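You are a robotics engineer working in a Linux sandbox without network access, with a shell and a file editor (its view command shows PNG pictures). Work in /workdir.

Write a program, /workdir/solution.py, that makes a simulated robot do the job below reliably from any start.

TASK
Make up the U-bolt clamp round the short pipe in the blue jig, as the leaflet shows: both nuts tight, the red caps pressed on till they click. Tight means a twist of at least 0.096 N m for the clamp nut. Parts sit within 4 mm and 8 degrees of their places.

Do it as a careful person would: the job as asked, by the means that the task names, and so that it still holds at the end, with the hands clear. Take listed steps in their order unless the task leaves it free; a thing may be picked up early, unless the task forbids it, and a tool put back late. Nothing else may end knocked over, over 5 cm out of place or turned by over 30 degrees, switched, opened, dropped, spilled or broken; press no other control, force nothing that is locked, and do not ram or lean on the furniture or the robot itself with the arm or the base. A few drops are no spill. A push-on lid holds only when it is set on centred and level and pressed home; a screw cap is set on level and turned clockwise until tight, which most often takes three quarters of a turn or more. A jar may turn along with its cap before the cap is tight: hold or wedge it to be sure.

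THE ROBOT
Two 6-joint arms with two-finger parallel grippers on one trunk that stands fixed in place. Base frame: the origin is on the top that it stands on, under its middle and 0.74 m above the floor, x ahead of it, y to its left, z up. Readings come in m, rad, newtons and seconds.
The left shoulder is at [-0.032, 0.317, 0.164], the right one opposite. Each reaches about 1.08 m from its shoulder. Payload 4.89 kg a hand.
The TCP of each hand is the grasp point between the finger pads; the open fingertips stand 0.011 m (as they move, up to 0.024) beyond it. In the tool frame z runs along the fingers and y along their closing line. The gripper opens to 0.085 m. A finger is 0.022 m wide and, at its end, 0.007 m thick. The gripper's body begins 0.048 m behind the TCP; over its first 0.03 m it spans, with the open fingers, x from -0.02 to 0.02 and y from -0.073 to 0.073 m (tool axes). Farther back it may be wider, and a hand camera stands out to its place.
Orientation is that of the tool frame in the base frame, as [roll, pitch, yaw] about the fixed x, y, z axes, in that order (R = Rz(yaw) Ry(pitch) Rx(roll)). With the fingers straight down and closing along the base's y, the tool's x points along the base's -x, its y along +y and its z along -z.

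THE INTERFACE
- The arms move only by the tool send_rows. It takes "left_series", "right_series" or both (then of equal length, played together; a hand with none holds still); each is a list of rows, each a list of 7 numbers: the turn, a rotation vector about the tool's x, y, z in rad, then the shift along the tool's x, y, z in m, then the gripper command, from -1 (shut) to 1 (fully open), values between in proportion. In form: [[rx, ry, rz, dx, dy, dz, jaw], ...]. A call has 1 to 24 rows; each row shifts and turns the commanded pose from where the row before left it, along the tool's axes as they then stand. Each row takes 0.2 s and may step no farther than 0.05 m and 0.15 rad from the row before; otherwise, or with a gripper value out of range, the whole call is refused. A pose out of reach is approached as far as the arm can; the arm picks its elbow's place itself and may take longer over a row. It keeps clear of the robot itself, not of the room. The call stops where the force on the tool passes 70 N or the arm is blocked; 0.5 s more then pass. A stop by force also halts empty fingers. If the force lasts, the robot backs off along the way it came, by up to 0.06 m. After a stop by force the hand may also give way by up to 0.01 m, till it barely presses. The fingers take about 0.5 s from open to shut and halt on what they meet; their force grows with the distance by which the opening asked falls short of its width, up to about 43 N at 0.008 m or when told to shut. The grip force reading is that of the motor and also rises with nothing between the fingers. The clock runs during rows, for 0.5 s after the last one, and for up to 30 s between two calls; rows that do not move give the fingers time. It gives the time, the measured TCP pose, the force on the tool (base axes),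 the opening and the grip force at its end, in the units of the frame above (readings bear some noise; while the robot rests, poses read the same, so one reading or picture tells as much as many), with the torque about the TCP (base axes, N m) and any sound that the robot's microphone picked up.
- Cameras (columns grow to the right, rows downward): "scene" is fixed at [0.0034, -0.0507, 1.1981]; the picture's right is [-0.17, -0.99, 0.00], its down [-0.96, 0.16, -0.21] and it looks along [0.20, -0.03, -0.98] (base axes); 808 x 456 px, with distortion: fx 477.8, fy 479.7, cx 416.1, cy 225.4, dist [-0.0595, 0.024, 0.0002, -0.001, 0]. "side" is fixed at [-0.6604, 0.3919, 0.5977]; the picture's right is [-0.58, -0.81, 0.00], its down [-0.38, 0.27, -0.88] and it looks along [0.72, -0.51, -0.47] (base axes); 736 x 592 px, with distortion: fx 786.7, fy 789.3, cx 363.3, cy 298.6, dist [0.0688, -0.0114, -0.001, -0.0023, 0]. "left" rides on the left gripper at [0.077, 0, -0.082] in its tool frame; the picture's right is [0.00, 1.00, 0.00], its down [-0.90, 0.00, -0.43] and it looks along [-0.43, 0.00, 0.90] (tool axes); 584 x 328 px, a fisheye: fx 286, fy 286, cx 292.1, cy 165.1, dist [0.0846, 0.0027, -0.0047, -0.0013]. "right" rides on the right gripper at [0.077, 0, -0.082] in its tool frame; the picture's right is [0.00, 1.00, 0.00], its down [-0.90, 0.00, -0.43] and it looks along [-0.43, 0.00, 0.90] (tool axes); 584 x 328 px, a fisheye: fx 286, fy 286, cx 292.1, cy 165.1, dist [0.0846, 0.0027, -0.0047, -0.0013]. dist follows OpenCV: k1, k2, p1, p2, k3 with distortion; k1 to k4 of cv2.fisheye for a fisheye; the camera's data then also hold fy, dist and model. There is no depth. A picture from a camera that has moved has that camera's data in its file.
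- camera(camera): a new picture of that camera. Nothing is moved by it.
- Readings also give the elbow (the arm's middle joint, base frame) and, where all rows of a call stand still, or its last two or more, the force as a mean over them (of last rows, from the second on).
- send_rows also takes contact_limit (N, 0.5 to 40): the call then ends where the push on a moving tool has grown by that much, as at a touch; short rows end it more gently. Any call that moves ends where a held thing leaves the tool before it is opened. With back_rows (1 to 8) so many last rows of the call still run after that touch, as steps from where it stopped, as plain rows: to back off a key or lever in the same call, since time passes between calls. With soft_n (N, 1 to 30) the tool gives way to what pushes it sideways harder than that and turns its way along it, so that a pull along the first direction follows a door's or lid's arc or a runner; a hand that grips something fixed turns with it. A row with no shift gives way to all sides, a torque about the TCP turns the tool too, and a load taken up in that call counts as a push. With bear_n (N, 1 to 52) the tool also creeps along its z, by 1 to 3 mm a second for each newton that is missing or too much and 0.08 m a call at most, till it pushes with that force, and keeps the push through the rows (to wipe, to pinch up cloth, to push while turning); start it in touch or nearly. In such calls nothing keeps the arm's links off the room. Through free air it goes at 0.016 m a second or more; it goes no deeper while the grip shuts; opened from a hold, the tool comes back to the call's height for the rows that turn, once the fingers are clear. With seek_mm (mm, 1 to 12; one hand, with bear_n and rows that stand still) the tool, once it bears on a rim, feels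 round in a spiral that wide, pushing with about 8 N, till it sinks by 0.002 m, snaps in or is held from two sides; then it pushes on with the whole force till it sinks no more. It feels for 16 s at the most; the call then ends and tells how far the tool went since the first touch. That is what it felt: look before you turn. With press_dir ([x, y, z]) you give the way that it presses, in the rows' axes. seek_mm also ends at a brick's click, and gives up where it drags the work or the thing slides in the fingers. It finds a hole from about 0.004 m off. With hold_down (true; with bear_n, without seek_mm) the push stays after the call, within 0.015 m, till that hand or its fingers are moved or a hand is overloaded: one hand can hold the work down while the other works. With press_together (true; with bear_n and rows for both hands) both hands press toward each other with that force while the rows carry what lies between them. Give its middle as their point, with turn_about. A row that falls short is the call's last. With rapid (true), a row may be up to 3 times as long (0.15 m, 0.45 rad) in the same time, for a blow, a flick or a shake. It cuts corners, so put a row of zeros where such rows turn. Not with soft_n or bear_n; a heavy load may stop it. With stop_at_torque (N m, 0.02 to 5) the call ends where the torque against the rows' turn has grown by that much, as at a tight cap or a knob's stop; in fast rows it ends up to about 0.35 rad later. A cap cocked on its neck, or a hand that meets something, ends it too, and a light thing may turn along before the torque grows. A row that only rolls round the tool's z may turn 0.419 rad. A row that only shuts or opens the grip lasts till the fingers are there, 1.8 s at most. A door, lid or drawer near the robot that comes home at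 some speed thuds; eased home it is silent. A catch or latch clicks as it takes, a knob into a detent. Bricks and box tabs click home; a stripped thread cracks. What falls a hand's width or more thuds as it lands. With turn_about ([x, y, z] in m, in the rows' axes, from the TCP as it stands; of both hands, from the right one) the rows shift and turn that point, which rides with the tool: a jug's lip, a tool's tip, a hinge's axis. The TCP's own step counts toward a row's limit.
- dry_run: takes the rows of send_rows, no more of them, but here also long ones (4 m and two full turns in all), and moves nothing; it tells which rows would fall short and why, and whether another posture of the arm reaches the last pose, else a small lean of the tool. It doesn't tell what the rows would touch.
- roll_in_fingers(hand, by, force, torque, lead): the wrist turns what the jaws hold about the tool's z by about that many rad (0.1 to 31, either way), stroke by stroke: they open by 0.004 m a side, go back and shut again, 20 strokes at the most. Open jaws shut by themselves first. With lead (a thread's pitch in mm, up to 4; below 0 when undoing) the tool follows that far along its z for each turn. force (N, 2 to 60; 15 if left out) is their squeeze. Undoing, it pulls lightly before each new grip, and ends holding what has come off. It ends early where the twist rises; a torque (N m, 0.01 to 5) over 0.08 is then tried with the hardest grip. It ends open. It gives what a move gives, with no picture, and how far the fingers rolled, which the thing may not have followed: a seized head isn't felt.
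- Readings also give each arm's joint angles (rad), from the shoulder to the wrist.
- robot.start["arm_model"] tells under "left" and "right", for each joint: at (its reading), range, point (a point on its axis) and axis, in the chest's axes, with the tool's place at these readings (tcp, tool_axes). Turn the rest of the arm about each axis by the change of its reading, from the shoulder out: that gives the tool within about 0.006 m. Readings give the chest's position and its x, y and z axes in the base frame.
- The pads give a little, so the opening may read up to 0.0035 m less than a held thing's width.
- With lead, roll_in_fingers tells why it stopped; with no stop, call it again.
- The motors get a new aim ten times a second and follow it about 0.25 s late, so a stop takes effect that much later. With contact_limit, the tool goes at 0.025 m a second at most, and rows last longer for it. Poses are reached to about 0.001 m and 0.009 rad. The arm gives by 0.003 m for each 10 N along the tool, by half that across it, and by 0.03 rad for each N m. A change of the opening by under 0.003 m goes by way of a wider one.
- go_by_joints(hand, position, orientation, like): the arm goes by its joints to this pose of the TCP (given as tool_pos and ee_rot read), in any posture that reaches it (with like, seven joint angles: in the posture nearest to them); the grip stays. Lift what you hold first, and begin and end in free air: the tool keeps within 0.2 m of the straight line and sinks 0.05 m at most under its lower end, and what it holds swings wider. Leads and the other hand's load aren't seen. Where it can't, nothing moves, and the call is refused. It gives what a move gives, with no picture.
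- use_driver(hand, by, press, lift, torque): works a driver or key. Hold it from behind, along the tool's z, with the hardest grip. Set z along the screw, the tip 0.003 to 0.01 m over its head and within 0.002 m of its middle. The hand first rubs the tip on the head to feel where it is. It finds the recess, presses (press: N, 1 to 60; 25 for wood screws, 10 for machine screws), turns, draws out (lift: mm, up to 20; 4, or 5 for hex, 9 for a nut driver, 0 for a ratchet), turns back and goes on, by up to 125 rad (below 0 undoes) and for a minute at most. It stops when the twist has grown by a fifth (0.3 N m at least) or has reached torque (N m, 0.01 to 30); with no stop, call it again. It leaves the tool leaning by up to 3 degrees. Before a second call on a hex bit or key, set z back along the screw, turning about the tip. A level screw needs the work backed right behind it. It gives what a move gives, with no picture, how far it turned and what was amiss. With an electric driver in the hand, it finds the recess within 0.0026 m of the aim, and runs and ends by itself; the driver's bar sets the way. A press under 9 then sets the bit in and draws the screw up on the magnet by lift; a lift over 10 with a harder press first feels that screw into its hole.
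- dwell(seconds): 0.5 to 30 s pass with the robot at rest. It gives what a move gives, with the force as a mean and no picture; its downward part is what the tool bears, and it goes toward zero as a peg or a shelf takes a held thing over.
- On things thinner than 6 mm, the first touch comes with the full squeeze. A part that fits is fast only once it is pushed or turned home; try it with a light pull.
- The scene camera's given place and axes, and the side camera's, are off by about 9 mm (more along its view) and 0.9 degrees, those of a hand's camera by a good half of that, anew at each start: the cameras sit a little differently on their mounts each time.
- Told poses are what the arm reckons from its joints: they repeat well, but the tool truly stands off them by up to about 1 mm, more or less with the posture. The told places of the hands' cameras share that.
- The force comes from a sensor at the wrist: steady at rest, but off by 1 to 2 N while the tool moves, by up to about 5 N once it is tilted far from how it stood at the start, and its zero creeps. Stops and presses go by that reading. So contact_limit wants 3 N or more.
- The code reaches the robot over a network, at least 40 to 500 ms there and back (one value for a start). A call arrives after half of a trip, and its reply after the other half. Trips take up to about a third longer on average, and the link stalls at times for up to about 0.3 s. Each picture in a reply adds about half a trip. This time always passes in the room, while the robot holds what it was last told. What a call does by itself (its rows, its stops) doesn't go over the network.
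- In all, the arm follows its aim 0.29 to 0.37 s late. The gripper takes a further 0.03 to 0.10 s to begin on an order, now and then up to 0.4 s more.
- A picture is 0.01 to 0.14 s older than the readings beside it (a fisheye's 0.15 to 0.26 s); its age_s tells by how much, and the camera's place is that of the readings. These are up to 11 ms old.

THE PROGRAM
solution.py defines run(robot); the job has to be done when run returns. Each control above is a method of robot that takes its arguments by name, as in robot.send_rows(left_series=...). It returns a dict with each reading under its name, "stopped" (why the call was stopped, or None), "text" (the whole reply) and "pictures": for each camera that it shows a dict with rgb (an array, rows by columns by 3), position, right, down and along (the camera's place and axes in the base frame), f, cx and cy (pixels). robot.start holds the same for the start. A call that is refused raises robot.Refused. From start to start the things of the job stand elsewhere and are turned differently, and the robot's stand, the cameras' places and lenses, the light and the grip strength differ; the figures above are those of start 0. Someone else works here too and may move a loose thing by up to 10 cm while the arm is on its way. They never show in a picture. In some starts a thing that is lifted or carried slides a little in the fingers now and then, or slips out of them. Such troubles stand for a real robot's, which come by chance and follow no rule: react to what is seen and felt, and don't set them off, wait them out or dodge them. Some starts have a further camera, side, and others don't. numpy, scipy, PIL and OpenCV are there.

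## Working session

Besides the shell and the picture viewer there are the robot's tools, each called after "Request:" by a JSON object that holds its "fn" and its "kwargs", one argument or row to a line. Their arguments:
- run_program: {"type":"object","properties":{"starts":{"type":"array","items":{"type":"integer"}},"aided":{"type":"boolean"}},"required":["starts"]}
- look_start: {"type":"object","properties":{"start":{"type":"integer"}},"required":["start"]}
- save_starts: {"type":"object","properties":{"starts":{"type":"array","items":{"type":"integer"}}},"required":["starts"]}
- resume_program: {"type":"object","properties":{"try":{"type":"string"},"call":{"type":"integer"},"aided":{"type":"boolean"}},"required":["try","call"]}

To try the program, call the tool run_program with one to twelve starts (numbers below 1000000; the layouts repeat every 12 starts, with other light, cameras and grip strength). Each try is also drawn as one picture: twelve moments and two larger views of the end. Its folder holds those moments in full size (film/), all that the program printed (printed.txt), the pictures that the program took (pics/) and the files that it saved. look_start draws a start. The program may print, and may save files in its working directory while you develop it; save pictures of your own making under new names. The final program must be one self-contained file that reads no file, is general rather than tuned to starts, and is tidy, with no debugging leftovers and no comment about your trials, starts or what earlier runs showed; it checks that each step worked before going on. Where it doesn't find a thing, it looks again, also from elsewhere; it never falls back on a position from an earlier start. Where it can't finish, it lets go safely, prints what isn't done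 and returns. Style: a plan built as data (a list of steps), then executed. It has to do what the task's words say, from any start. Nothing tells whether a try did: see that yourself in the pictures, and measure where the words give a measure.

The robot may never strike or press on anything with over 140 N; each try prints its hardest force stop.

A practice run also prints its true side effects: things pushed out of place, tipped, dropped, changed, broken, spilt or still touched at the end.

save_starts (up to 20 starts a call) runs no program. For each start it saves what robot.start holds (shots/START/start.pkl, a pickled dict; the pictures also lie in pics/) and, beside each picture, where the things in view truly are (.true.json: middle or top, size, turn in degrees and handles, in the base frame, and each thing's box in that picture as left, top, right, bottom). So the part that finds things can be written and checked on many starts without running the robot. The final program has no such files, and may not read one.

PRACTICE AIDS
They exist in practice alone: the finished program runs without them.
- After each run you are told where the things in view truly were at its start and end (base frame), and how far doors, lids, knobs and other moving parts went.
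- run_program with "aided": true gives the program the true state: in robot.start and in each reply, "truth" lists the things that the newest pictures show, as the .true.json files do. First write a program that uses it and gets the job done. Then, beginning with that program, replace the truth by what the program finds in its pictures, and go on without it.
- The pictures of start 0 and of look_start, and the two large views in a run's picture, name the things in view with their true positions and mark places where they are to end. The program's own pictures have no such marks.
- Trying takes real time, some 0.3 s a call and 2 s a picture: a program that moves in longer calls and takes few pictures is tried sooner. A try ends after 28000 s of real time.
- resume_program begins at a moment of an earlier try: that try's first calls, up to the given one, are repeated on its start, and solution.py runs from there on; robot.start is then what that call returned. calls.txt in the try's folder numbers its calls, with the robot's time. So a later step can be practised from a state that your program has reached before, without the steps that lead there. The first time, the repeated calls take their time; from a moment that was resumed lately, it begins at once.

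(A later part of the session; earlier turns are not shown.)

Request:
{"fn": "run_program", "kwargs": {
  "starts": [21,23,24,25,26,27,28,29,30,31,32,34],
  "aided": true
}}

```text
start 21: the program crashed; ended at 41 s after 19 calls; force stops 0; side effects: none; picture: runs/014_start21/film.png
truly, at the start (base frame, m): u-bolt middle [0.201, 0.088, 0.051], turned -61.0 degrees; short pipe middle [0.316, 0.292, 0.021], turned 110.0 degrees; saddle middle [0.319, 0.187, 0.008], turned 80.0 degrees; clamp washer middle [0.216, -0.274, 0.027], turned -90.0 degrees; clamp washer middle [0.216, -0.33, 0.027], turned -90.0 degrees; clamp nut middle [0.004, -0.281, 0.005], turned -58.0 degrees; red thread cap middle [0.234, -0.211, 0.008], turned 43.0 degrees; clamp nut middle [0.129, -0.259, 0.005], turned 89.0 degrees; red thread cap middle [0.241, -0.176, 0.008], turned 2.0 degrees; leaflet middle [0.472, -0.113, 0.133], turned -89.0 degrees; black holder middle [0.201, 0.088, 0.026], turned -61.0 degrees; rack post middle [0.261, -0.664, 0.128], turned -90.0 degrees; rack post middle [0.261, -0.736, 0.128], turned -90.0 degrees
truly, at the end (base frame, m): u-bolt middle [0.201, 0.088, 0.051], turned -61.0 degrees; short pipe middle [0.316, 0.292, 0.021], turned 110.0 degrees; saddle middle [0.319, 0.187, 0.008], turned 80.0 degrees; clamp washer middle [0.216, -0.274, 0.027], turned -90.0 degrees; clamp washer middle [0.216, -0.33, 0.027], turned -90.0 degrees; clamp nut middle [0.004, -0.281, 0.005], turned -58.0 degrees; red thread cap middle [0.234, -0.211, 0.008], turned 43.0 degrees; clamp nut middle [0.129, -0.259, 0.005], turned 89.0 degrees; red thread cap middle [0.241, -0.176, 0.008], turned 2.0 degrees; black holder middle [0.201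, 0.088, 0.026], turned -61.0 degrees; washer board middle [0.216, -0.302, 0.015], turned -90.0 degrees; leaflet middle [0.472, -0.113, 0.133], turned -89.0 degrees; pipe rest middle [0.2, 0.24, 0.01], turned -90.0 degrees
True [('leaflet', array([ 0.364, -0.119,  0.   ]), np.float64(1.1)), ('jig', array([ 0.178, -0.075,  0.   ]), np.float64(0.1))]
Traceback (most recent call last):
  File "solution.py", line 1116, in run
    for a in sorted(b.arms,key=lambda a:a.parked): b.calibrate(a)
                                                   ~~~~~~~~~~~^^^
  File "solution.py", line 1067, in calibrate
    raise Setback(f'the views of the jig from the {arm.hand} hand disagree')
<run_path>.Setback: the views of the jig from the left hand disagree

start 23: the program ran to its end; ended at 121 s after 46 calls; force stops 0; side effects: none; picture: runs/014_start23/film.png
truly, at the start (base frame, m): u-bolt middle [0.171, 0.108, 0.051], turned -120.0 degrees; short pipe middle [0.04, 0.274, 0.021], turned -8.0 degrees; saddle middle [0.329, 0.287, 0.008], turned 5.0 degrees; clamp washer middle [0.087, -0.245, 0.027], turned -51.0 degrees; clamp washer middle [0.122, -0.288, 0.027], turned -51.0 degrees; clamp nut middle [0.078, -0.129, 0.005], turned 16.0 degrees; red thread cap middle [0.082, -0.089, 0.008], turned -25.0 degrees; clamp nut middle [0.277, -0.163, 0.005], turned -121.0 degrees; red thread cap middle [0.235, -0.405, 0.008], turned 140.0 degrees; leaflet middle [0.428, -0.063, 0.133], turned -95.0 degrees; black holder middle [0.171, 0.107, 0.026], turned -120.0 degrees
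truly, at the end (base frame, m): u-bolt middle [0.171, 0.108, 0.051], turned -120.0 degrees; short pipe middle [0.04, 0.274, 0.021], turned -8.0 degrees; saddle middle [0.329, 0.287, 0.008], turned 5.0 degrees; clamp washer middle [0.087, -0.245, 0.027], turned -51.0 degrees; clamp washer middle [0.122, -0.288, 0.027], turned -51.0 degrees; clamp nut middle [0.078, -0.129, 0.005], turned 16.0 degrees; red thread cap middle [0.082, -0.089, 0.008], turned -25.0 degrees; clamp nut middle [0.277, -0.163, 0.005], turned -121.0 degrees; red thread cap middle [0.235, -0.405, 0.008], turned 140.0 degrees; washer board middle [0.105, -0.266, 0.015], turned -51.0 degrees; black holder middle [0.171, 0.107, 0.026], turned -120.0 degrees
True [('leaflet', array([ 0.327, -0.057,  0.   ]), np.float64(-5.3)), ('jig', array([ 0.185, -0.087,  0.   ]), np.float64(-0.1))]
['pipe', 'U-bolt'] 140.43114590644836 29.184831581

start 24: the program crashed; ended at 26 s after 10 calls; force stops 0; side effects: none; picture: runs/014_start24/film.png
truly, at the start (base frame, m): u-bolt middle [0.207, 0.146, 0.051], turned -82.0 degrees; short pipe middle [0.296, 0.295, 0.021], turned 52.0 degrees; saddle middle [0.001, 0.165, 0.008], turned 68.0 degrees; clamp washer middle [0.164, -0.155, 0.027], turned -75.0 degrees; clamp washer middle [0.178, -0.209, 0.027], turned -75.0 degrees; clamp nut middle [0.131, -0.323, 0.005], turned 49.0 degrees; red thread cap middle [0.065, -0.266, 0.008], turned 102.0 degrees; clamp nut middle [0.238, 0.049, 0.005], turned -153.0 degrees; red thread cap middle [-0.004, -0.282, 0.008], turned 28.0 degrees; leaflet middle [0.413, -0.057, 0.133], turned -76.0 degrees; rack post middle [0.211, -0.614, 0.128], turned -90.0 degrees; rack post middle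 [0.211, -0.686, 0.128], turned -90.0 degrees; post holder middle [0.215, -0.65, 0.015], turned -90.0 degrees; washer board middle [0.171, -0.182, 0.015], turned -75.0 degrees
truly, at the end (base frame, m): u-bolt middle [0.207, 0.146, 0.051], turned -82.0 degrees; short pipe middle [0.296, 0.295, 0.021], turned 52.0 degrees; saddle middle [0.001, 0.165, 0.008], turned 68.0 degrees; clamp washer middle [0.164, -0.155, 0.027], turned -75.0 degrees; clamp washer middle [0.178, -0.209, 0.027], turned -75.0 degrees; clamp nut middle [0.131, -0.323, 0.005], turned 49.0 degrees; red thread cap middle [0.065, -0.266, 0.008], turned 102.0 degrees; clamp nut middle [0.238, 0.049, 0.005], turned -153.0 degrees; red thread cap middle [-0.004, -0.282, 0.008], turned 28.0 degrees; leaflet middle [0.413, -0.057, 0.133], turned -76.0 degrees; washer board middle [0.171, -0.182, 0.015], turned -75.0 degrees
True [('leaflet', array([ 0.313, -0.068,  0.   ]), np.float64(14.0)), ('jig', array([ 0.139, -0.026,  0.   ]), np.float64(0.2))]
Traceback (most recent call last):
  File "solution.py", line 1116, in run
    for a in sorted(b.arms,key=lambda a:a.parked): b.calibrate(a)
                                                   ~~~~~~~~~~~^^^
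  File "solution.py", line 1041, in calibrate
    raise Setback(f'the {arm.hand} hand cannot get over the jig')
<run_path>.Setback: the left hand cannot get over the jig

start 25: the program ran to its end; ended at 132 s after 49 calls; force stops 0; side effects: none; picture: runs/014_start25/film.png
truly, at the start (base frame, m): u-bolt middle [0.136, 0.124, 0.051], turned -59.0 degrees; short pipe middle [0.292, 0.063, 0.021], turned 50.0 degrees; saddle middle [0.283, 0.229, 0.008], turned 131.0 degrees; clamp washer middle [0.246, -0.287, 0.027], turned -99.0 degrees; clamp washer middle [0.237, -0.342, 0.027], turned -99.0 degrees; clamp nut middle [0.261, -0.067, 0.005], turned 19.0 degrees; red thread cap middle [0.107, -0.029, 0.008], turned -89.0 degrees; clamp nut middle [0.046, -0.244, 0.005], turned 156.0 degrees; red thread cap middle [0.148, -0.006, 0.008], turned -65.0 degrees; leaflet middle [0.463, -0.014, 0.133], turned -87.0 degrees; washer board middle [0.241, -0.314, 0.015], turned -99.0 degrees
truly, at the end (base frame, m): u-bolt middle [0.136, 0.124, 0.051], turned -59.0 degrees; short pipe middle [0.292, 0.063, 0.021], turned 50.0 degrees; saddle middle [0.283, 0.229, 0.008], turned 131.0 degrees; clamp washer middle [0.246, -0.287, 0.027], turned -99.0 degrees; clamp washer middle [0.237, -0.342, 0.027], turned -99.0 degrees; clamp nut middle [0.261, -0.067, 0.005], turned 19.0 degrees; red thread cap middle [0.107, -0.029, 0.008], turned -89.0 degrees; clamp nut middle [0.046, -0.244, 0.005], turned 156.0 degrees; red thread cap middle [0.148, -0.006, 0.008], turned -65.0 degrees; pipe rest middle [0.2, 0.24, 0.01], turned -90.0 degrees; black holder middle [0.137, 0.125, 0.026], turned -59.0 degrees; leaflet middle [0.463, -0.014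, 0.133], turned -87.0 degrees
True [('leaflet', array([ 0.365, -0.019,  0.   ]), np.float64(3.0)), ('jig', array([ 0.195, -0.084,  0.   ]), np.float64(-0.1))]
['nut'] 138.29989337921143 26.234522776

start 26: the program ran to its end; ended at 107 s after 47 calls; force stops 0; side effects: none; picture: runs/014_start26/film.png
truly, at the start (base frame, m): u-bolt middle [0.166, 0.09, 0.051], turned -87.0 degrees; short pipe middle [0.084, 0.049, 0.021], turned 2.0 degrees; saddle middle [0.305, 0.145, 0.008], turned -149.0 degrees; clamp washer middle [0.233, -0.263, 0.027], turned -99.0 degrees; clamp washer middle [0.224, -0.319, 0.027], turned -99.0 degrees; clamp nut middle [0.341, -0.142, 0.005], turned -163.0 degrees; red thread cap middle [0.307, -0.322, 0.008], turned -111.0 degrees; clamp nut middle [0.082, -0.113, 0.005], turned 88.0 degrees; red thread cap middle [0.32, -0.387, 0.008], turned 7.0 degrees; rack post middle [0.261, -0.664, 0.128], turned -90.0 degrees; leaflet middle [0.484, -0.165, 0.133], turned -94.0 degrees; rack post middle [0.261, -0.736, 0.128], turned -90.0 degrees; washer board middle [0.229, -0.291, 0.015], turned -99.0 degrees; post holder middle [0.265, -0.7, 0.015], turned -90.0 degrees; black holder middle [0.167, 0.09, 0.026], turned -87.0 degrees; yellow sign middle [0.151, -0.74, 0.03], turned -90.0 degrees
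truly, at the end (base frame, m): u-bolt middle [0.166, 0.09, 0.051], turned -87.0 degrees; short pipe middle [0.084, 0.049, 0.021], turned 2.0 degrees; saddle middle [0.305, 0.145, 0.008], turned -149.0 degrees; clamp washer middle [0.233, -0.263, 0.027], turned -99.0 degrees; clamp washer middle [0.224, -0.319, 0.027], turned -99.0 degrees; clamp nut middle [0.341, -0.142, 0.005], turned -163.0 degrees; red thread cap middle [0.307, -0.322, 0.008], turned -111.0 degrees; clamp nut middle [0.082, -0.113, 0.005], turned 88.0 degrees; red thread cap middle [0.32, -0.387, 0.008], turned 7.0 degrees; washer board middle [0.229, -0.291, 0.015], turned -99.0 degrees; black holder middle [0.167, 0.09, 0.026], turned -87.0 degrees
True [('leaflet', array([ 0.384, -0.162,  0.   ]), np.float64(-3.9)), ('jig', array([ 0.185, -0.086,  0.   ]), np.float64(0.0))]
['nut', 'washer'] 148.3038990497589 26.08877062

start 27: the program ran to its end; ended at 115 s after 48 calls; force stops 0; side effects: none; picture: runs/014_start27/film.png
truly, at the start (base frame, m): u-bolt middle [0.229, 0.18, 0.051], turned -90.0 degrees; short pipe middle [0.054, 0.249, 0.021], turned -18.0 degrees; saddle middle [0.31, 0.031, 0.008], turned 48.0 degrees; clamp washer middle [0.168, -0.142, 0.027], turned -97.0 degrees; clamp washer middle [0.161, -0.197, 0.027], turned -97.0 degrees; clamp nut middle [0.178, -0.309, 0.005], turned 119.0 degrees; red thread cap middle [0.167, 0.123, 0.008], turned -132.0 degrees; clamp nut middle [-0.023, -0.097, 0.005], turned 99.0 degrees; red thread cap middle [0.322, -0.164, 0.008], turned 36.0 degrees; leaflet middle [0.471, 0.028, 0.133], turned -87.0 degrees; black holder middle [0.23, 0.18, 0.026], turned -90.0 degrees; washer board middle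 [0.164, -0.17, 0.015], turned -97.0 degrees
truly, at the end (base frame, m): u-bolt middle [0.229, 0.18, 0.051], turned -90.0 degrees; short pipe middle [0.054, 0.249, 0.021], turned -18.0 degrees; saddle middle [0.31, 0.031, 0.008], turned 48.0 degrees; clamp washer middle [0.168, -0.142, 0.027], turned -97.0 degrees; clamp washer middle [0.161, -0.197, 0.027], turned -97.0 degrees; clamp nut middle [0.178, -0.309, 0.005], turned 119.0 degrees; red thread cap middle [0.167, 0.123, 0.008], turned -132.0 degrees; clamp nut middle [-0.023, -0.097, 0.005], turned 99.0 degrees; red thread cap middle [0.322, -0.164, 0.008], turned 36.0 degrees; leaflet middle [0.471, 0.028, 0.133], turned -87.0 degrees; washer board middle [0.164, -0.17, 0.015], turned -97.0 degrees; rack post middle [0.261, -0.614, 0.128], turned -90.0 degrees
True [('leaflet', array([0.38 , 0.024, 0.   ]), np.float64(2.7)), ('jig', array([ 0.195, -0.028,  0.   ]), np.float64(-0.5))]
['washer'] 138.66970658302307 28.876875956

start 28: the program ran to its end; ended at 108 s after 48 calls; force stops 0; side effects: none; picture: runs/014_start28/film.png
truly, at the start (base frame, m): u-bolt middle [0.224, 0.102, 0.051], turned -96.0 degrees; short pipe middle [0.108, 0.107, 0.021], turned 120.0 degrees; saddle middle [0.045, -0.103, 0.008], turned 112.0 degrees; clamp washer middle [0.235, -0.328, 0.027], turned -104.0 degrees; clamp washer middle [0.222, -0.382, 0.027], turned -104.0 degrees; clamp nut middle [0.081, -0.189, 0.005], turned -43.0 degrees; red thread cap middle [0.252, -0.178, 0.008], turned 34.0 degrees; clamp nut middle [0.259, 0.009, 0.005], turned -135.0 degrees; red thread cap middle [0.166, -0.217, 0.008], turned 160.0 degrees; leaflet middle [0.438, 0.011, 0.133], turned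 -98.0 degrees; rack post middle [0.261, -0.664, 0.128], turned -90.0 degrees; rack post middle [0.261, -0.736, 0.128], turned -90.0 degrees; black holder middle [0.225, 0.102, 0.026], turned -96.0 degrees; washer board middle [0.228, -0.355, 0.015], turned -104.0 degrees; post holder middle [0.265, -0.7, 0.015], turned -90.0 degrees
truly, at the end (base frame, m): u-bolt middle [0.224, 0.102, 0.051], turned -96.0 degrees; short pipe middle [0.108, 0.107, 0.021], turned 120.0 degrees; saddle middle [0.045, -0.103, 0.008], turned 112.0 degrees; clamp washer middle [0.235, -0.328, 0.027], turned -104.0 degrees; clamp washer middle [0.222, -0.382, 0.027], turned -104.0 degrees; clamp nut middle [0.081, -0.189, 0.005], turned -43.0 degrees; red thread cap middle [0.252, -0.178, 0.008], turned 34.0 degrees; clamp nut middle [0.259, 0.009, 0.005], turned -135.0 degrees; red thread cap middle [0.166, -0.217, 0.008], turned 160.0 degrees; black holder middle [0.225, 0.102, 0.026], turned -96.0 degrees; washer board middle [0.228, -0.355, 0.015], turned -104.0 degrees; leaflet middle [0.438, 0.011, 0.133], turned -98.0 degrees; pipe rest middle [0.2, 0.24, 0.01], turned -90.0 degrees
True [('leaflet', array([0.337, 0.024, 0.   ]), np.float64(-8.7)), ('jig', array([ 0.186, -0.077,  0.   ]), np.float64(-0.2))]
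[] 148.9460690021515 24.475646333

start 29: the program ran to its end; ended at 108 s after 47 calls; force stops 0; side effects: none; picture: runs/014_start29/film.png
truly, at the start (base frame, m): u-bolt middle [0.25, 0.151, 0.051], turned -76.0 degrees; short pipe middle [0.027, 0.094, 0.021], turned 95.0 degrees; saddle middle [0.375, 0.29, 0.008], turned 120.0 degrees; clamp washer middle [0.233, -0.261, 0.027], turned -93.0 degrees; clamp washer middle [0.23, -0.317, 0.027], turned -93.0 degrees; clamp nut middle [0.4, -0.342, 0.005], turned -5.0 degrees; red thread cap middle [0.194, -0.17, 0.008], turned -46.0 degrees; clamp nut middle [0.067, -0.058, 0.005], turned 100.0 degrees; red thread cap middle [0.041, -0.264, 0.008], turned 8.0 degrees; leaflet middle [0.457, -0.03, 0.133], turned -93.0 degrees; rack post middle [0.261, -0.614, 0.128], turned -90.0 degrees; rack post middle [0.261, -0.686, 0.128], turned -90.0 degrees
truly, at the end (base frame, m): u-bolt middle [0.25, 0.151, 0.051], turned -76.0 degrees; short pipe middle [0.027, 0.094, 0.021], turned 95.0 degrees; saddle middle [0.375, 0.29, 0.008], turned 120.0 degrees; clamp washer middle [0.233, -0.261, 0.027], turned -93.0 degrees; clamp washer middle [0.23, -0.317, 0.027], turned -93.0 degrees; clamp nut middle [0.4, -0.342, 0.005], turned -5.0 degrees; red thread cap middle [0.194, -0.17, 0.008], turned -46.0 degrees; clamp nut middle [0.067, -0.058, 0.005], turned 100.0 degrees; red thread cap middle [0.041, -0.264, 0.008], turned 8.0 degrees; leaflet middle [0.457, -0.03, 0.133], turned -93.0 degrees; black holder middle [0.25, 0.151, 0.026], turned -76.0 degrees; pipe rest middle [0.2, 0.29, 0.01], turned -90.0 degrees
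True [('leaflet', array([ 0.361, -0.016,  0.   ]), np.float64(-2.7)), ('jig', array([ 0.185, -0.032,  0.   ]), np.float64(0.4))]
['pipe rest', 'washer'] 136.28657793998718 26.8138695

start 30: the program crashed; ended at 43 s after 19 calls; force stops 0; side effects: none; picture: runs/014_start30/film.png
truly, at the start (base frame, m): u-bolt middle [0.285, 0.073, 0.051], turned -91.0 degrees; short pipe middle [0.097, 0.16, 0.021], turned -114.0 degrees; saddle middle [0.303, -0.123, 0.008], turned -147.0 degrees; clamp washer middle [0.272, -0.242, 0.027], turned -71.0 degrees; clamp washer middle [0.289, -0.295, 0.027], turned -71.0 degrees; clamp nut middle [0.101, -0.229, 0.005], turned -173.0 degrees; red thread cap middle [0.138, -0.32, 0.008], turned -48.0 degrees; clamp nut middle [-0.019, -0.347, 0.005], turned 139.0 degrees; red thread cap middle [0.087, -0.16, 0.008], turned 76.0 degrees; leaflet middle [0.483, -0.113, 0.133], turned -97.0 degrees; rack post middle [0.261, -0.664, 0.128], turned -90.0 degrees; rack post middle [0.261, -0.736, 0.128], turned -90.0 degrees; black holder middle [0.286, 0.073, 0.026], turned -91.0 degrees; post holder middle [0.265, -0.7, 0.015], turned -90.0 degrees; washer board middle [0.28, -0.268, 0.015], turned -71.0 degrees; yellow sign middle [0.151, -0.74, 0.03], turned -90.0 degrees
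truly, at the end (base frame, m): u-bolt middle [0.285, 0.073, 0.051], turned -91.0 degrees; short pipe middle [0.097, 0.16, 0.021], turned -114.0 degrees; saddle middle [0.303, -0.123, 0.008], turned -147.0 degrees; clamp washer middle [0.272, -0.242, 0.027], turned -71.0 degrees; clamp washer middle [0.289, -0.295, 0.027], turned -71.0 degrees; clamp nut middle [0.101, -0.229, 0.005], turned -173.0 degrees; red thread cap middle [0.138, -0.32, 0.008], turned -48.0 degrees; clamp nut middle [-0.019, -0.347, 0.005], turned 139.0 degrees; red thread cap middle [0.087, -0.16, 0.008], turned 76.0 degrees; black holder middle [0.286, 0.073, 0.026], turned -91.0 degrees; washer board middle [0.28, -0.268, 0.015], turned -71.0 degrees; leaflet middle [0.483, -0.113, 0.133], turned -97.0 degrees; pipe rest middle [0.2, 0.24, 0.01], turned -90.0 degrees
True [('leaflet', array([ 0.398, -0.102,  0.   ]), np.float64(-5.9)), ('jig', array([ 0.199, -0.084,  0.   ]), np.float64(0.6))]
Traceback (most recent call last):
  File "solution.py", line 1116, in run
    for a in sorted(b.arms,key=lambda a:a.parked): b.calibrate(a)
                                                   ~~~~~~~~~~~^^^
  File "solution.py", line 1067, in calibrate
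    raise Setback(f'the views of the jig from the {arm.hand} hand disagree')
<run_path>.Setback: the views of the jig from the left hand disagree

start 31: the program ran to its end; ended at 120 s after 47 calls; force stops 0; side effects: none; picture: runs/014_start31/film.png
truly, at the start (base frame, m): u-bolt middle [0.287, 0.115, 0.051], turned -88.0 degrees; short pipe middle [0.278, -0.01, 0.021], turned -1.0 degrees; saddle middle [0.063, -0.096, 0.008], turned -45.0 degrees; clamp washer middle [0.302, -0.264, 0.027], turned -74.0 degrees; clamp washer middle [0.318, -0.318, 0.027], turned -74.0 degrees; clamp nut middle [-0.018, -0.178, 0.005], turned -38.0 degrees; red thread cap middle [0.291, -0.123, 0.008], turned 81.0 degrees; clamp nut middle [0.291, -0.166, 0.005], turned 39.0 degrees; red thread cap middle [0.116, -0.304, 0.008], turned -11.0 degrees; rack post middle [0.261, -0.664, 0.128], turned -90.0 degrees; leaflet middle [0.459, 0.036, 0.133], turned -89.0 degrees; rack post middle [0.261, -0.736, 0.128], turned -90.0 degrees; washer board middle [0.31, -0.291, 0.015], turned -74.0 degrees; post holder middle [0.265, -0.7, 0.015], turned -90.0 degrees; yellow sign middle [0.151, -0.74, 0.03], turned -90.0 degrees; bin rail middle [0.115, -0.74, 0.033], turned -90.0 degrees
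truly, at the end (base frame, m): u-bolt middle [0.287, 0.115, 0.051], turned -88.0 degrees; short pipe middle [0.278, -0.01, 0.021], turned -1.0 degrees; saddle middle [0.063, -0.096, 0.008], turned -45.0 degrees; clamp washer middle [0.302, -0.264, 0.027], turned -74.0 degrees; clamp washer middle [0.318, -0.318, 0.027], turned -74.0 degrees; clamp nut middle [-0.018, -0.178, 0.005], turned -38.0 degrees; red thread cap middle [0.291, -0.123, 0.008], turned 81.0 degrees; clamp nut middle [0.291, -0.166, 0.005], turned 39.0 degrees; red thread cap middle [0.116, -0.304, 0.008], turned -11.0 degrees; pipe rest middle [0.2, 0.24, 0.01], turned -90.0 degrees; black holder middle [0.287, 0.115, 0.026], turned -88.0 degrees; leaflet middle [0.459, 0.036, 0.133], turned -89.0 degrees
True [('leaflet', array([0.36 , 0.027, 0.   ]), np.float64(1.4)), ('jig', array([ 0.19 , -0.088,  0.   ]), np.float64(1.0))]
['pipe rest', 'pipe', 'nut', 'U-bolt', 'washer'] 162.6154339313507 34.795863928

start 32: the program ran to its end; ended at 129 s after 49 calls; force stops 0; side effects: none; picture: runs/014_start32/film.png
truly, at the start (base frame, m): u-bolt middle [0.157, 0.113, 0.051], turned -63.0 degrees; short pipe middle [0.245, 0.042, 0.021], turned -111.0 degrees; saddle middle [0.06, 0.255, 0.008], turned 143.0 degrees; clamp washer middle [0.25, -0.281, 0.027], turned -76.0 degrees; clamp washer middle [0.264, -0.336, 0.027], turned -76.0 degrees; clamp nut middle [0.088, -0.069, 0.005], turned -13.0 degrees; red thread cap middle [0.154, -0.219, 0.008], turned 162.0 degrees; clamp nut middle [0.052, -0.273, 0.005], turned 147.0 degrees; red thread cap middle [0.282, -0.094, 0.008], turned 164.0 degrees; leaflet middle [0.446, -0.094, 0.133], turned -81.0 degrees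; rack post middle [0.261, -0.664, 0.128], turned -90.0 degrees; rack post middle [0.261, -0.736, 0.128], turned -90.0 degrees; washer board middle [0.257, -0.309, 0.015], turned -76.0 degrees; post holder middle [0.265, -0.7, 0.015], turned -90.0 degrees
truly, at the end (base frame, m): u-bolt middle [0.157, 0.113, 0.051], turned -63.0 degrees; short pipe middle [0.245, 0.042, 0.021], turned -111.0 degrees; saddle middle [0.06, 0.255, 0.008], turned 143.0 degrees; clamp washer middle [0.25, -0.281, 0.027], turned -76.0 degrees; clamp washer middle [0.264, -0.336, 0.027], turned -76.0 degrees; clamp nut middle [0.088, -0.069, 0.005], turned -13.0 degrees; red thread cap middle [0.154, -0.219, 0.008], turned 162.0 degrees; clamp nut middle [0.052, -0.273, 0.005], turned 147.0 degrees; red thread cap middle [0.282, -0.094, 0.008], turned 164.0 degrees; pipe rest middle [0.2, 0.24, 0.01], turned -90.0 degrees; black holder middle [0.158, 0.113, 0.026], turned -63.0 degrees
True [('leaflet', array([ 0.346, -0.115,  0.   ]), np.float64(8.7)), ('jig', array([ 0.189, -0.083,  0.   ]), np.float64(-0.5))]
['pipe rest', 'U-bolt', 'washer'] 168.75177717208862 29.267458853

start 34: the program ran to its end; ended at 107 s after 47 calls; force stops 0; side effects: none; picture: runs/014_start34/film.png
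truly, at the start (base frame, m): u-bolt middle [0.26, 0.15, 0.051], turned -72.0 degrees; short pipe middle [0.371, 0.317, 0.021], turned -90.0 degrees; saddle middle [0.054, 0.109, 0.008], turned 76.0 degrees; clamp washer middle [0.231, -0.222, 0.027], turned -114.0 degrees; clamp washer middle [0.209, -0.274, 0.027], turned -114.0 degrees; clamp nut middle [0.259, -0.117, 0.005], turned -169.0 degrees; red thread cap middle [0.023, -0.109, 0.008], turned -51.0 degrees; clamp nut middle [0.1, -0.11, 0.005], turned -72.0 degrees; red thread cap middle [0.11, -0.026, 0.008], turned 109.0 degrees; leaflet middle [0.458, -0.069, 0.133], turned -87.0 degrees; washer board middle [0.22, -0.248, 0.015], turned -114.0 degrees; black holder middle [0.26, 0.151, 0.026], turned -72.0 degrees; rack post middle [0.261, -0.614, 0.128], turned -90.0 degrees
truly, at the end (base frame, m): u-bolt middle [0.26, 0.15, 0.051], turned -72.0 degrees; short pipe middle [0.371, 0.317, 0.021], turned -90.0 degrees; saddle middle [0.054, 0.109, 0.008], turned 76.0 degrees; clamp washer middle [0.231, -0.222, 0.027], turned -114.0 degrees; clamp washer middle [0.209, -0.274, 0.027], turned -114.0 degrees; clamp nut middle [0.259, -0.117, 0.005], turned -169.0 degrees; red thread cap middle [0.023, -0.109, 0.008], turned -51.0 degrees; clamp nut middle [0.1, -0.11, 0.005], turned -72.0 degrees; red thread cap middle [0.11, -0.026, 0.008], turned 109.0 degrees; leaflet middle [0.458, -0.069, 0.133], turned -87.0 degrees; washer board middle [0.22, -0.248, 0.015], turned -114.0 degrees; black holder middle [0.26, 0.151, 0.026], turned -72.0 degrees
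True [('leaflet', array([ 0.362, -0.075,  0.   ]), np.float64(2.6)), ('jig', array([ 0.189, -0.027,  0.   ]), np.float64(179.6))]
['U-bolt', 'washer'] 132.61085605621338 24.421340346
```

```bash
cd /workdir && ls -la . src dev && wc -l src/*.py dev/*.py && cat build.py && cat src/a_geometry.py src/b_shapes.py
```

```text
.:
total 96
drwxr-xr-x  9 agent agent  4096 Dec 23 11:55 .
drwxr-xr-x 22 root  root   4096 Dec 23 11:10 ..
-rw-r--r--  1 agent agent   273 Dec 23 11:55 build.py
drwxr-xr-x  3 agent agent  4096 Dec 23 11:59 dev
-rw-r--r--  1 agent agent   710 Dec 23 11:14 lst.py
drwxr-xr-x  3 agent agent  4096 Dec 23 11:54 old
drwxr-xr-x  2 agent agent  4096 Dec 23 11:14 pics
drwxr-xr-x 29 agent agent  4096 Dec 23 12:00 runs
drwxr-xr-x 22 agent agent  4096 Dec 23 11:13 shots
-rw-r--r--  1 agent agent 50874 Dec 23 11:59 solution.py
drwxr-xr-x  2 agent agent  4096 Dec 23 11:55 src
drwxr-xr-x  3 agent agent  4096 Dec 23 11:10 start0

dev:
total 52
drwxr-xr-x 3 agent agent  4096 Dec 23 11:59 .
drwxr-xr-x 9 agent agent  4096 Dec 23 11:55 ..
drwxr-xr-x 2 agent agent  4096 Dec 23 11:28 __pycache__
-rw-r--r-- 1 agent agent  2414 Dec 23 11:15 base.py
-rw-r--r-- 1 agent agent  3076 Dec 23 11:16 cam.py
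-rw-r--r-- 1 agent agent  2690 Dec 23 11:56 harness.py
-rw-r--r-- 1 agent agent  1823 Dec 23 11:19 kin.py
-rw-r--r-- 1 agent agent   794 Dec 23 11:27 lay.py
-rw-r--r-- 1 agent agent 10269 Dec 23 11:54 mech.py
-rw-r--r-- 1 agent agent   841 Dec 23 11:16 mont.py
-rw-r--r-- 1 agent agent   532 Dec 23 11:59 survey.py

src:
total 68
drwxr-xr-x 2 agent agent  4096 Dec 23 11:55 .
drwxr-xr-x 9 agent agent  4096 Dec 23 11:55 ..
-rw-r--r-- 1 agent agent  3662 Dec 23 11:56 a_geometry.py
-rw-r--r-- 1 agent agent  8713 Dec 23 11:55 b_shapes.py
-rw-r--r-- 1 agent agent  8950 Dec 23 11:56 c_vision.py
-rw-r--r-- 1 agent agent 10946 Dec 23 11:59 d_motion.py
-rw-r--r-- 1 agent agent  5602 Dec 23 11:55 e_arm.py
-rw-r--r-- 1 agent agent  9775 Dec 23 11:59 f_bench.py
  111 src/a_geometry.py
  224 src/b_shapes.py
  171 src/c_vision.py
  229 src/d_motion.py
  143 src/e_arm.py
  191 src/f_bench.py
   42 dev/base.py
   58 dev/cam.py
   37 dev/harness.py
   25 dev/kin.py
   12 dev/lay.py
  149 dev/mech.py
   15 dev/mont.py
    8 dev/survey.py
 1415 total
import glob,sys
src=''.join(open(f).read() for f in sorted(glob.glob('/workdir/src/*.py')))
for f in sys.argv[1:]: src+='\n\n'+open(f'/workdir/dev/{f}.py').read()
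open('/workdir/solution.py','w').write(src); compile(src,'solution.py','exec')
print(src.count('\n'),'lines')
"""Make up a U-bolt clamp round a short pipe in a jig, with two arms and their hand cameras.

Parts are found by fitting their edges to the pictures, moves are planned against a
model of the arms and the bench, and the job itself is the list of steps in PLAN.
Poses are 4 x 4 matrices. Lengths are in metres, but the parts are drawn in millimetres.
"""
import functools
import itertools
from dataclasses import dataclass, replace

import cv2
import numpy as np
from numpy.lib.stride_tricks import sliding_window_view
from scipy.optimize import least_squares
from scipy.spatial import ConvexHull
from scipy.spatial.transform import Rotation

MM = 0.001
PI = np.pi
X, Y, Z = np.eye(3)
inverse = np.linalg.inv


class Setback(Exception):
    """An action did not work out; the step may be tried again."""


# ---------------------------------------------------------------- geometry

def frame(place=(0, 0, 0), turn=(0, 0, 0)):
    pose = np.eye(4)
    pose[:3, :3] = cv2.Rodrigues(np.array(turn, float))[0]
    pose[:3, 3] = place
    return pose


def turned(axis, angle):
    return frame(turn=axis * angle)


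def moved(pose, shift=(0, 0, 0), turn=(0, 0, 0)):
    """The pose shifted, and turned about its own origin, in the outer frame's axes."""
    result = frame(turn=turn) @ pose
    result[:3, 3] = pose[:3, 3] + shift
    return result


def carry(pose, points):
    return np.asarray(points) @ pose[:3, :3].T + pose[:3, 3]


def length(vectors):
    return np.sqrt(np.einsum('...i,...i', vectors, vectors))


def unit(vectors):
    return vectors / (length(vectors)[..., None] + 1e-12)


def difference(start, end):
    """The shift and the rotation vector that lead from one pose to another."""
    turn = Rotation.from_matrix(end[:3, :3] @ start[:3, :3].T).as_rotvec()
    return end[:3, 3] - start[:3, 3], turn


def straight(start, end, step=0.03, twist=0.14):
    """Evenly spaced poses along a straight line, without the first."""
    shift, turn = difference(start, end)
    count = int(max(length(shift) / step, length(turn) / twist)) + 1
    return [moved(start, shift * k / count, turn * k / count) for k in range(1, count + 1)]


def segment_distance(points, starts, ends):
    """Distances from points (..., n, 3) to segments (..., m, 3), as (..., n, m)."""
    along = (ends - starts)[..., None, :, :]
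    offset = points[..., :, None, :] - starts[..., None, :, :]
    share = np.einsum('...i,...i', offset, along) / (length(along) ** 2 + 1e-12)
    return length(offset - np.clip(share, 0, 1)[..., None] * along)


def hull(points):
    """The faces of a convex solid, as rows (normal, offset) that are negative inside."""
    return np.unique(ConvexHull(points).equations.round(7), axis=0)


def beyond(direction, offset):
    """The solid that fills all space from this offset on, in this direction."""
    return np.append(-direction, offset)[None]


def corners(xs, ys, zs):
    return np.array(list(itertools.product(xs, ys, zs)), float)


def solid_distances(points, solids):
    """A lower bound on the distance from each point to each solid."""
    return np.stack([(points @ faces[:, :3].T + faces[:, 3]).max(-1) for faces in solids], -1)


def screened(points, eye, solids, inset=0.3 * MM):
    """Which points have a solid between them and the eye."""
    hidden = np.zeros(len(points), bool)
    for faces in solids:
        depth = points @ faces[:, :3].T + faces[:, 3] + inset
        rate = (eye - points) @ faces[:, :3].T + 1e-12
        enter = np.where(rate < 0, -depth / rate, 0).max(1).clip(0)
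        leave = np.where(rate > 0, -depth / rate, 1).min(1).clip(None, 1)
        hidden |= enter < leave
    return hidden


# ---------------------------------------------------------------- the things

class Shape:
    """What a thing looks like: its edges, its round bars and the solids that it fills."""

    def __init__(self):
        self.edges = np.zeros((0, 6))
        self.bars = np.zeros((0, 7))
        self.vertices = np.zeros((0, 3))
        self.solids = []

    def line(self, start, end, spacing=4):
        self.edges = np.vstack([self.edges, self.spaced(start, end, spacing)])
        return self

    @staticmethod
    def spaced(start, end, spacing):
        run = np.subtract(end, start, dtype=float)
        count = max(2, round(length(run) / spacing))
        points = start + run * np.linspace(0, 1, count + 2)[1:-1, None]
        return np.hstack([points * MM, np.tile(unit(run), (count, 1))])

    def loop(self, points, spacing=4):
        for start, end in zip(points, np.roll(points, 1, axis=0)):
            self.line(start, end, spacing)
        return self

    def rectangle(self, xs, ys, z, spacing=4):
        return self.loop(corners(xs, ys, [z])[[0, 1, 3, 2]], spacing)

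    def ring(self, centre, radius, axis=Z, count=20):
        points = circle(centre, radius, axis, count)
        tangents = unit(np.cross(axis, points - centre))
        self.edges = np.vstack([self.edges, np.hstack([points * MM, tangents])])
        return self

    def solid(self, points):
        self.vertices = np.vstack([self.vertices, points * MM])
        self.solids.append(hull(points * MM))
        return self

    def box(self, xs, ys, zs):
        return self.solid(corners(xs, ys, zs))

    def rod(self, start, end, radius, sides=12):
        axis = unit(np.subtract(end, start, dtype=float))
        return self.solid(np.vstack([circle(at, radius, axis, sides) for at in (start, end)]))

    def bar(self, start, end, radius, spacing=4):
        spine = self.spaced(start, end, spacing)
        for side in (-1, 1):
            self.bars = np.vstack([self.bars, np.insert(spine, 6, side * radius * MM, axis=1)])
        return self.rod(start, end, radius)

    def solids_at(self, pose):
        return [faces @ inverse(pose) for faces in self.solids]

    def outline(self, eye):
        """Points and directions of the edges that show from the eye (in the shape's frame)."""
        spine, axis, radius = self.bars[:, :3], self.bars[:, 3:6], self.bars[:, 6:]
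        across = np.cross(axis, eye - spine)
        lean = (radius / length(across)[:, None]).clip(-1, 1)
        rim = np.sqrt(1 - lean ** 2) * unit(across) + lean * np.cross(unit(across), axis)
        edges = np.vstack([self.edges, np.hstack([spine + radius * rim, axis])])
        edges = edges[~screened(edges[:, :3], eye, self.solids)]
        return edges[:, :3], edges[:, 3:]


def circle(centre, radius, axis=Z, count=12):
    first = Y if abs(axis[0]) > 0.9 else unit(X - axis[0] * axis)
    angles = np.arange(count)[:, None] * 2 * PI / count
    return centre + radius * (np.cos(angles) * first + np.sin(angles) * np.cross(axis, first))


def jig_shape():
    shape = Shape().box((-42, 42), (-56, 56), (0, 8)).box((-12, 12), (-78, 78), (0, 4))
    for s in (-1, 1):
        shape.line((42 * s, -56, 8), (42 * s, 56, 8)).line((-12, 78 * s, 4), (12, 78 * s, 4))
        shape.line((-14, 46 * s, 58), (14, 46 * s, 58), 3).ring((0, 68 * s, 8), 5, count=12)
        shape.line((36 * s, -12, 20.5), (36 * s, 12, 20.5))
        shape.box((-14, 14), (23.3 * s, 46 * s), (8, 58)).box((8 * s, 36 * s), (-12, 12), (8, 20.5))
        for r in (-1, 1):
            shape.line((12 * r, 56 * s, 8), (42 * r, 56 * s, 8))
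            shape.line((12 * r, 56 * s, 4), (12 * r, 78 * s, 4))
            shape.line((14 * r, 23.3 * s, 58), (14 * r, 46 * s, 58), 3)
            shape.line((8 * s, 12 * r, 20.5), (36 * s, 12 * r, 20.5))
    return shape


def leaflet_shape():
    shape = Shape().line((0, -210, 2), (0, 210, 2), 10)
    for y in (-210, 210):
        shape.line((0, y, 2), (46, y, 68), 4)
    return shape.solid(np.vstack([corners((0, 193), (-210, 210), [0]),
                                  corners((183, 193), (-210, 210), [265])]))


def holder_shape():
    shape = Shape().rectangle((-35, 35), (-60, 60), 6).box((-35, 35), (-60, 60), (0, 6))
    return shape.box((-14, 14), (22, 46), (6, 51)).box((-14, 14), (-46, -22), (6, 51))


def board_shape():
    shape = Shape().rectangle((-30, 30), (-58, 58), 15).box((-30, 30), (-58, 58), (0, 15))
    shape.rectangle((-30, 30), (-58, 58), 0)
    return shape.rod((0, -28, 15), (0, -28, 26), 9).rod((0, 28, 15), (0, 28, 26), 9)


def rest_shape():
    shape = Shape().box((-22, 22), (-30, 30), (0, 10)).box((-22, 22), (-21, 21), (10, 20))
    return shape.rectangle((-22, 22), (-30, 30), 0).rectangle((-22, 22), (-30, 30), 10)


def ubolt_shape():
    shape = Shape()
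    bend = [(0, 28 * np.cos(a), 34 - 28 * np.sin(a)) for a in np.linspace(0, PI, 9)]
    for start, end in zip(bend, bend[1:]):
        shape.bar(start, end, 6, 5)
    for y in (-28, 28):
        shape.bar((0, y, 34), (0, y, 88), 6).ring((0, y, 89), 5.3)
    return shape


def stud_tips_shape():
    shape = Shape()
    for y in (-28, 28):
        shape.bar((0, y, 78), (0, y, 88), 6, 1.5).ring((0, y, 89), 5.3)
    return shape


def pipe_shape():
    shape = Shape().bar((-42, 0, 21), (42, 0, 21), 21)
    return shape.ring((-42, 0, 21), 21, X, 24).ring((42, 0, 21), 21, X, 24)


def saddle_shape():
    shape = Shape().rectangle((-42, 42), (-13, 13), 16.5)
    shape.box((-42, 42), (-13, 13), (8.5, 16.5)).box((-20, 20), (-13, 13), (0, 8.5))
    return shape.ring((-28, 0, 16.5), 6.7).ring((28, 0, 16.5), 6.7)


def washer_shape():
    shape = Shape().ring((0, 0, 2.5), 12.1, count=28).ring((0, 0, 2.5), 6.5)
    return shape.rod((0, 0, 0), (0, 0, 2.5), 12)


def nut_shape():
    shape = Shape().ring((0, 0, 10), 6.2).loop(circle((0, 0, 9.3), 10.8, count=6), 2.7)
    return shape.loop(circle((0, 0, 0.7), 10.8, count=6)).rod((0, 0, 0), (0, 0, 9.3), 10.8, 6)


def cap_shape():
    shape = Shape().bar((0, 0, 0), (0, 0, 14.6), 7.9, 3)
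    return shape.ring((0, 0, 14.6), 7.6).ring((0, 0, 0), 7.9)


def tinted(colour, red, green, blue):
    """Whether a patch has this colour, given its channels as multiples of the bench top's."""
    return {'red': red > 1.7 * green,
            'yellow': green > 1.1 * blue and red < 1.35 * green,
            'wood': green > 1.1 * blue and red > 1.15 * green,
            'blue': blue > 1.3 * red,
            'black': max(red, green, blue) < 0.8,
            'white': min(red, green, blue) > 1.05,
            'steel': max(red, green, blue) < 1.35 * min(red, green, blue)}[colour]


@dataclass(eq=False)
class Kind:
    """A kind of thing. It looks the same after a turn of 1/folds about z, and is gripped along y.

    hold is the point (x, z) that the pads cover, and how far past it the fingertips go (mm).
    tumbles are the turns about y after which it may also lie, once it has been dropped.
    """
    name: str
    shape: Shape
    colour: str
    folds: int
    count: int = 1
    width: float = 0.0
    hold: tuple = ()
    tumbles: tuple = ()
    carries: tuple = ()

    @property
    def radius(self):
        return length(self.shape.vertices[:, :2]).max()

    def resting(self, turn):
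        """The pose that stands the thing, so turned, on the origin."""
        points = carry(turn, self.shape.vertices)
        sway = points.mean(0) - self.shape.vertices.mean(0)
        return moved(turn, -np.append(sway[:2], points[:, 2].min()))


ROUND = 12
UBOLT = Kind('U-bolt', ubolt_shape(), 'steel', 2, 1, 0.068, (0, 76, 12), (PI / 2,))
PIPE = Kind('pipe', pipe_shape(), 'steel', 2, 1, 0.042, (-29, 21, 9), (PI / 2,))
SADDLE = Kind('saddle', saddle_shape(), 'yellow', 2, 1, 0.026, (0, 12.5, 3.5))
WASHER = Kind('washer', washer_shape(), 'steel', ROUND, 2, 0.024, (0, 1.25, 3.75))
NUT = Kind('nut', nut_shape(), 'steel', 6, 2, 0.019, (0, 5, 3))
CAP = Kind('cap', cap_shape(), 'red', ROUND, 2, 0.016, (0, 8, 4.5), (PI / 2,))
JIG = Kind('jig', jig_shape(), 'blue', 2)
LEAFLET = Kind('leaflet', leaflet_shape(), 'white', 1)
PIPE_REST = Kind('pipe rest', rest_shape(), 'wood', 2)
HOLDER = Kind('holder', holder_shape(), 'black', 2, carries=((UBOLT, (0, 0, 0.007)),))
BOARD = Kind('washer board', board_shape(), 'black', 2,
             carries=((WASHER, (0, -0.028, 0.026)), (WASHER, (0, 0.028, 0.026))))
LOOSE = (HOLDER, BOARD, PIPE_REST, SADDLE, PIPE, CAP, NUT, UBOLT, WASHER)
STUD_TIPS = stud_tips_shape()


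@dataclass(eq=False)
class Thing:
    kind: Kind
    pose: np.ndarray

    @property
    def solids(self):
        return self.kind.shape.solids_at(self.pose)

    @property
    def centre(self):
        return carry(self.pose, self.kind.shape.vertices.mean(0))
```

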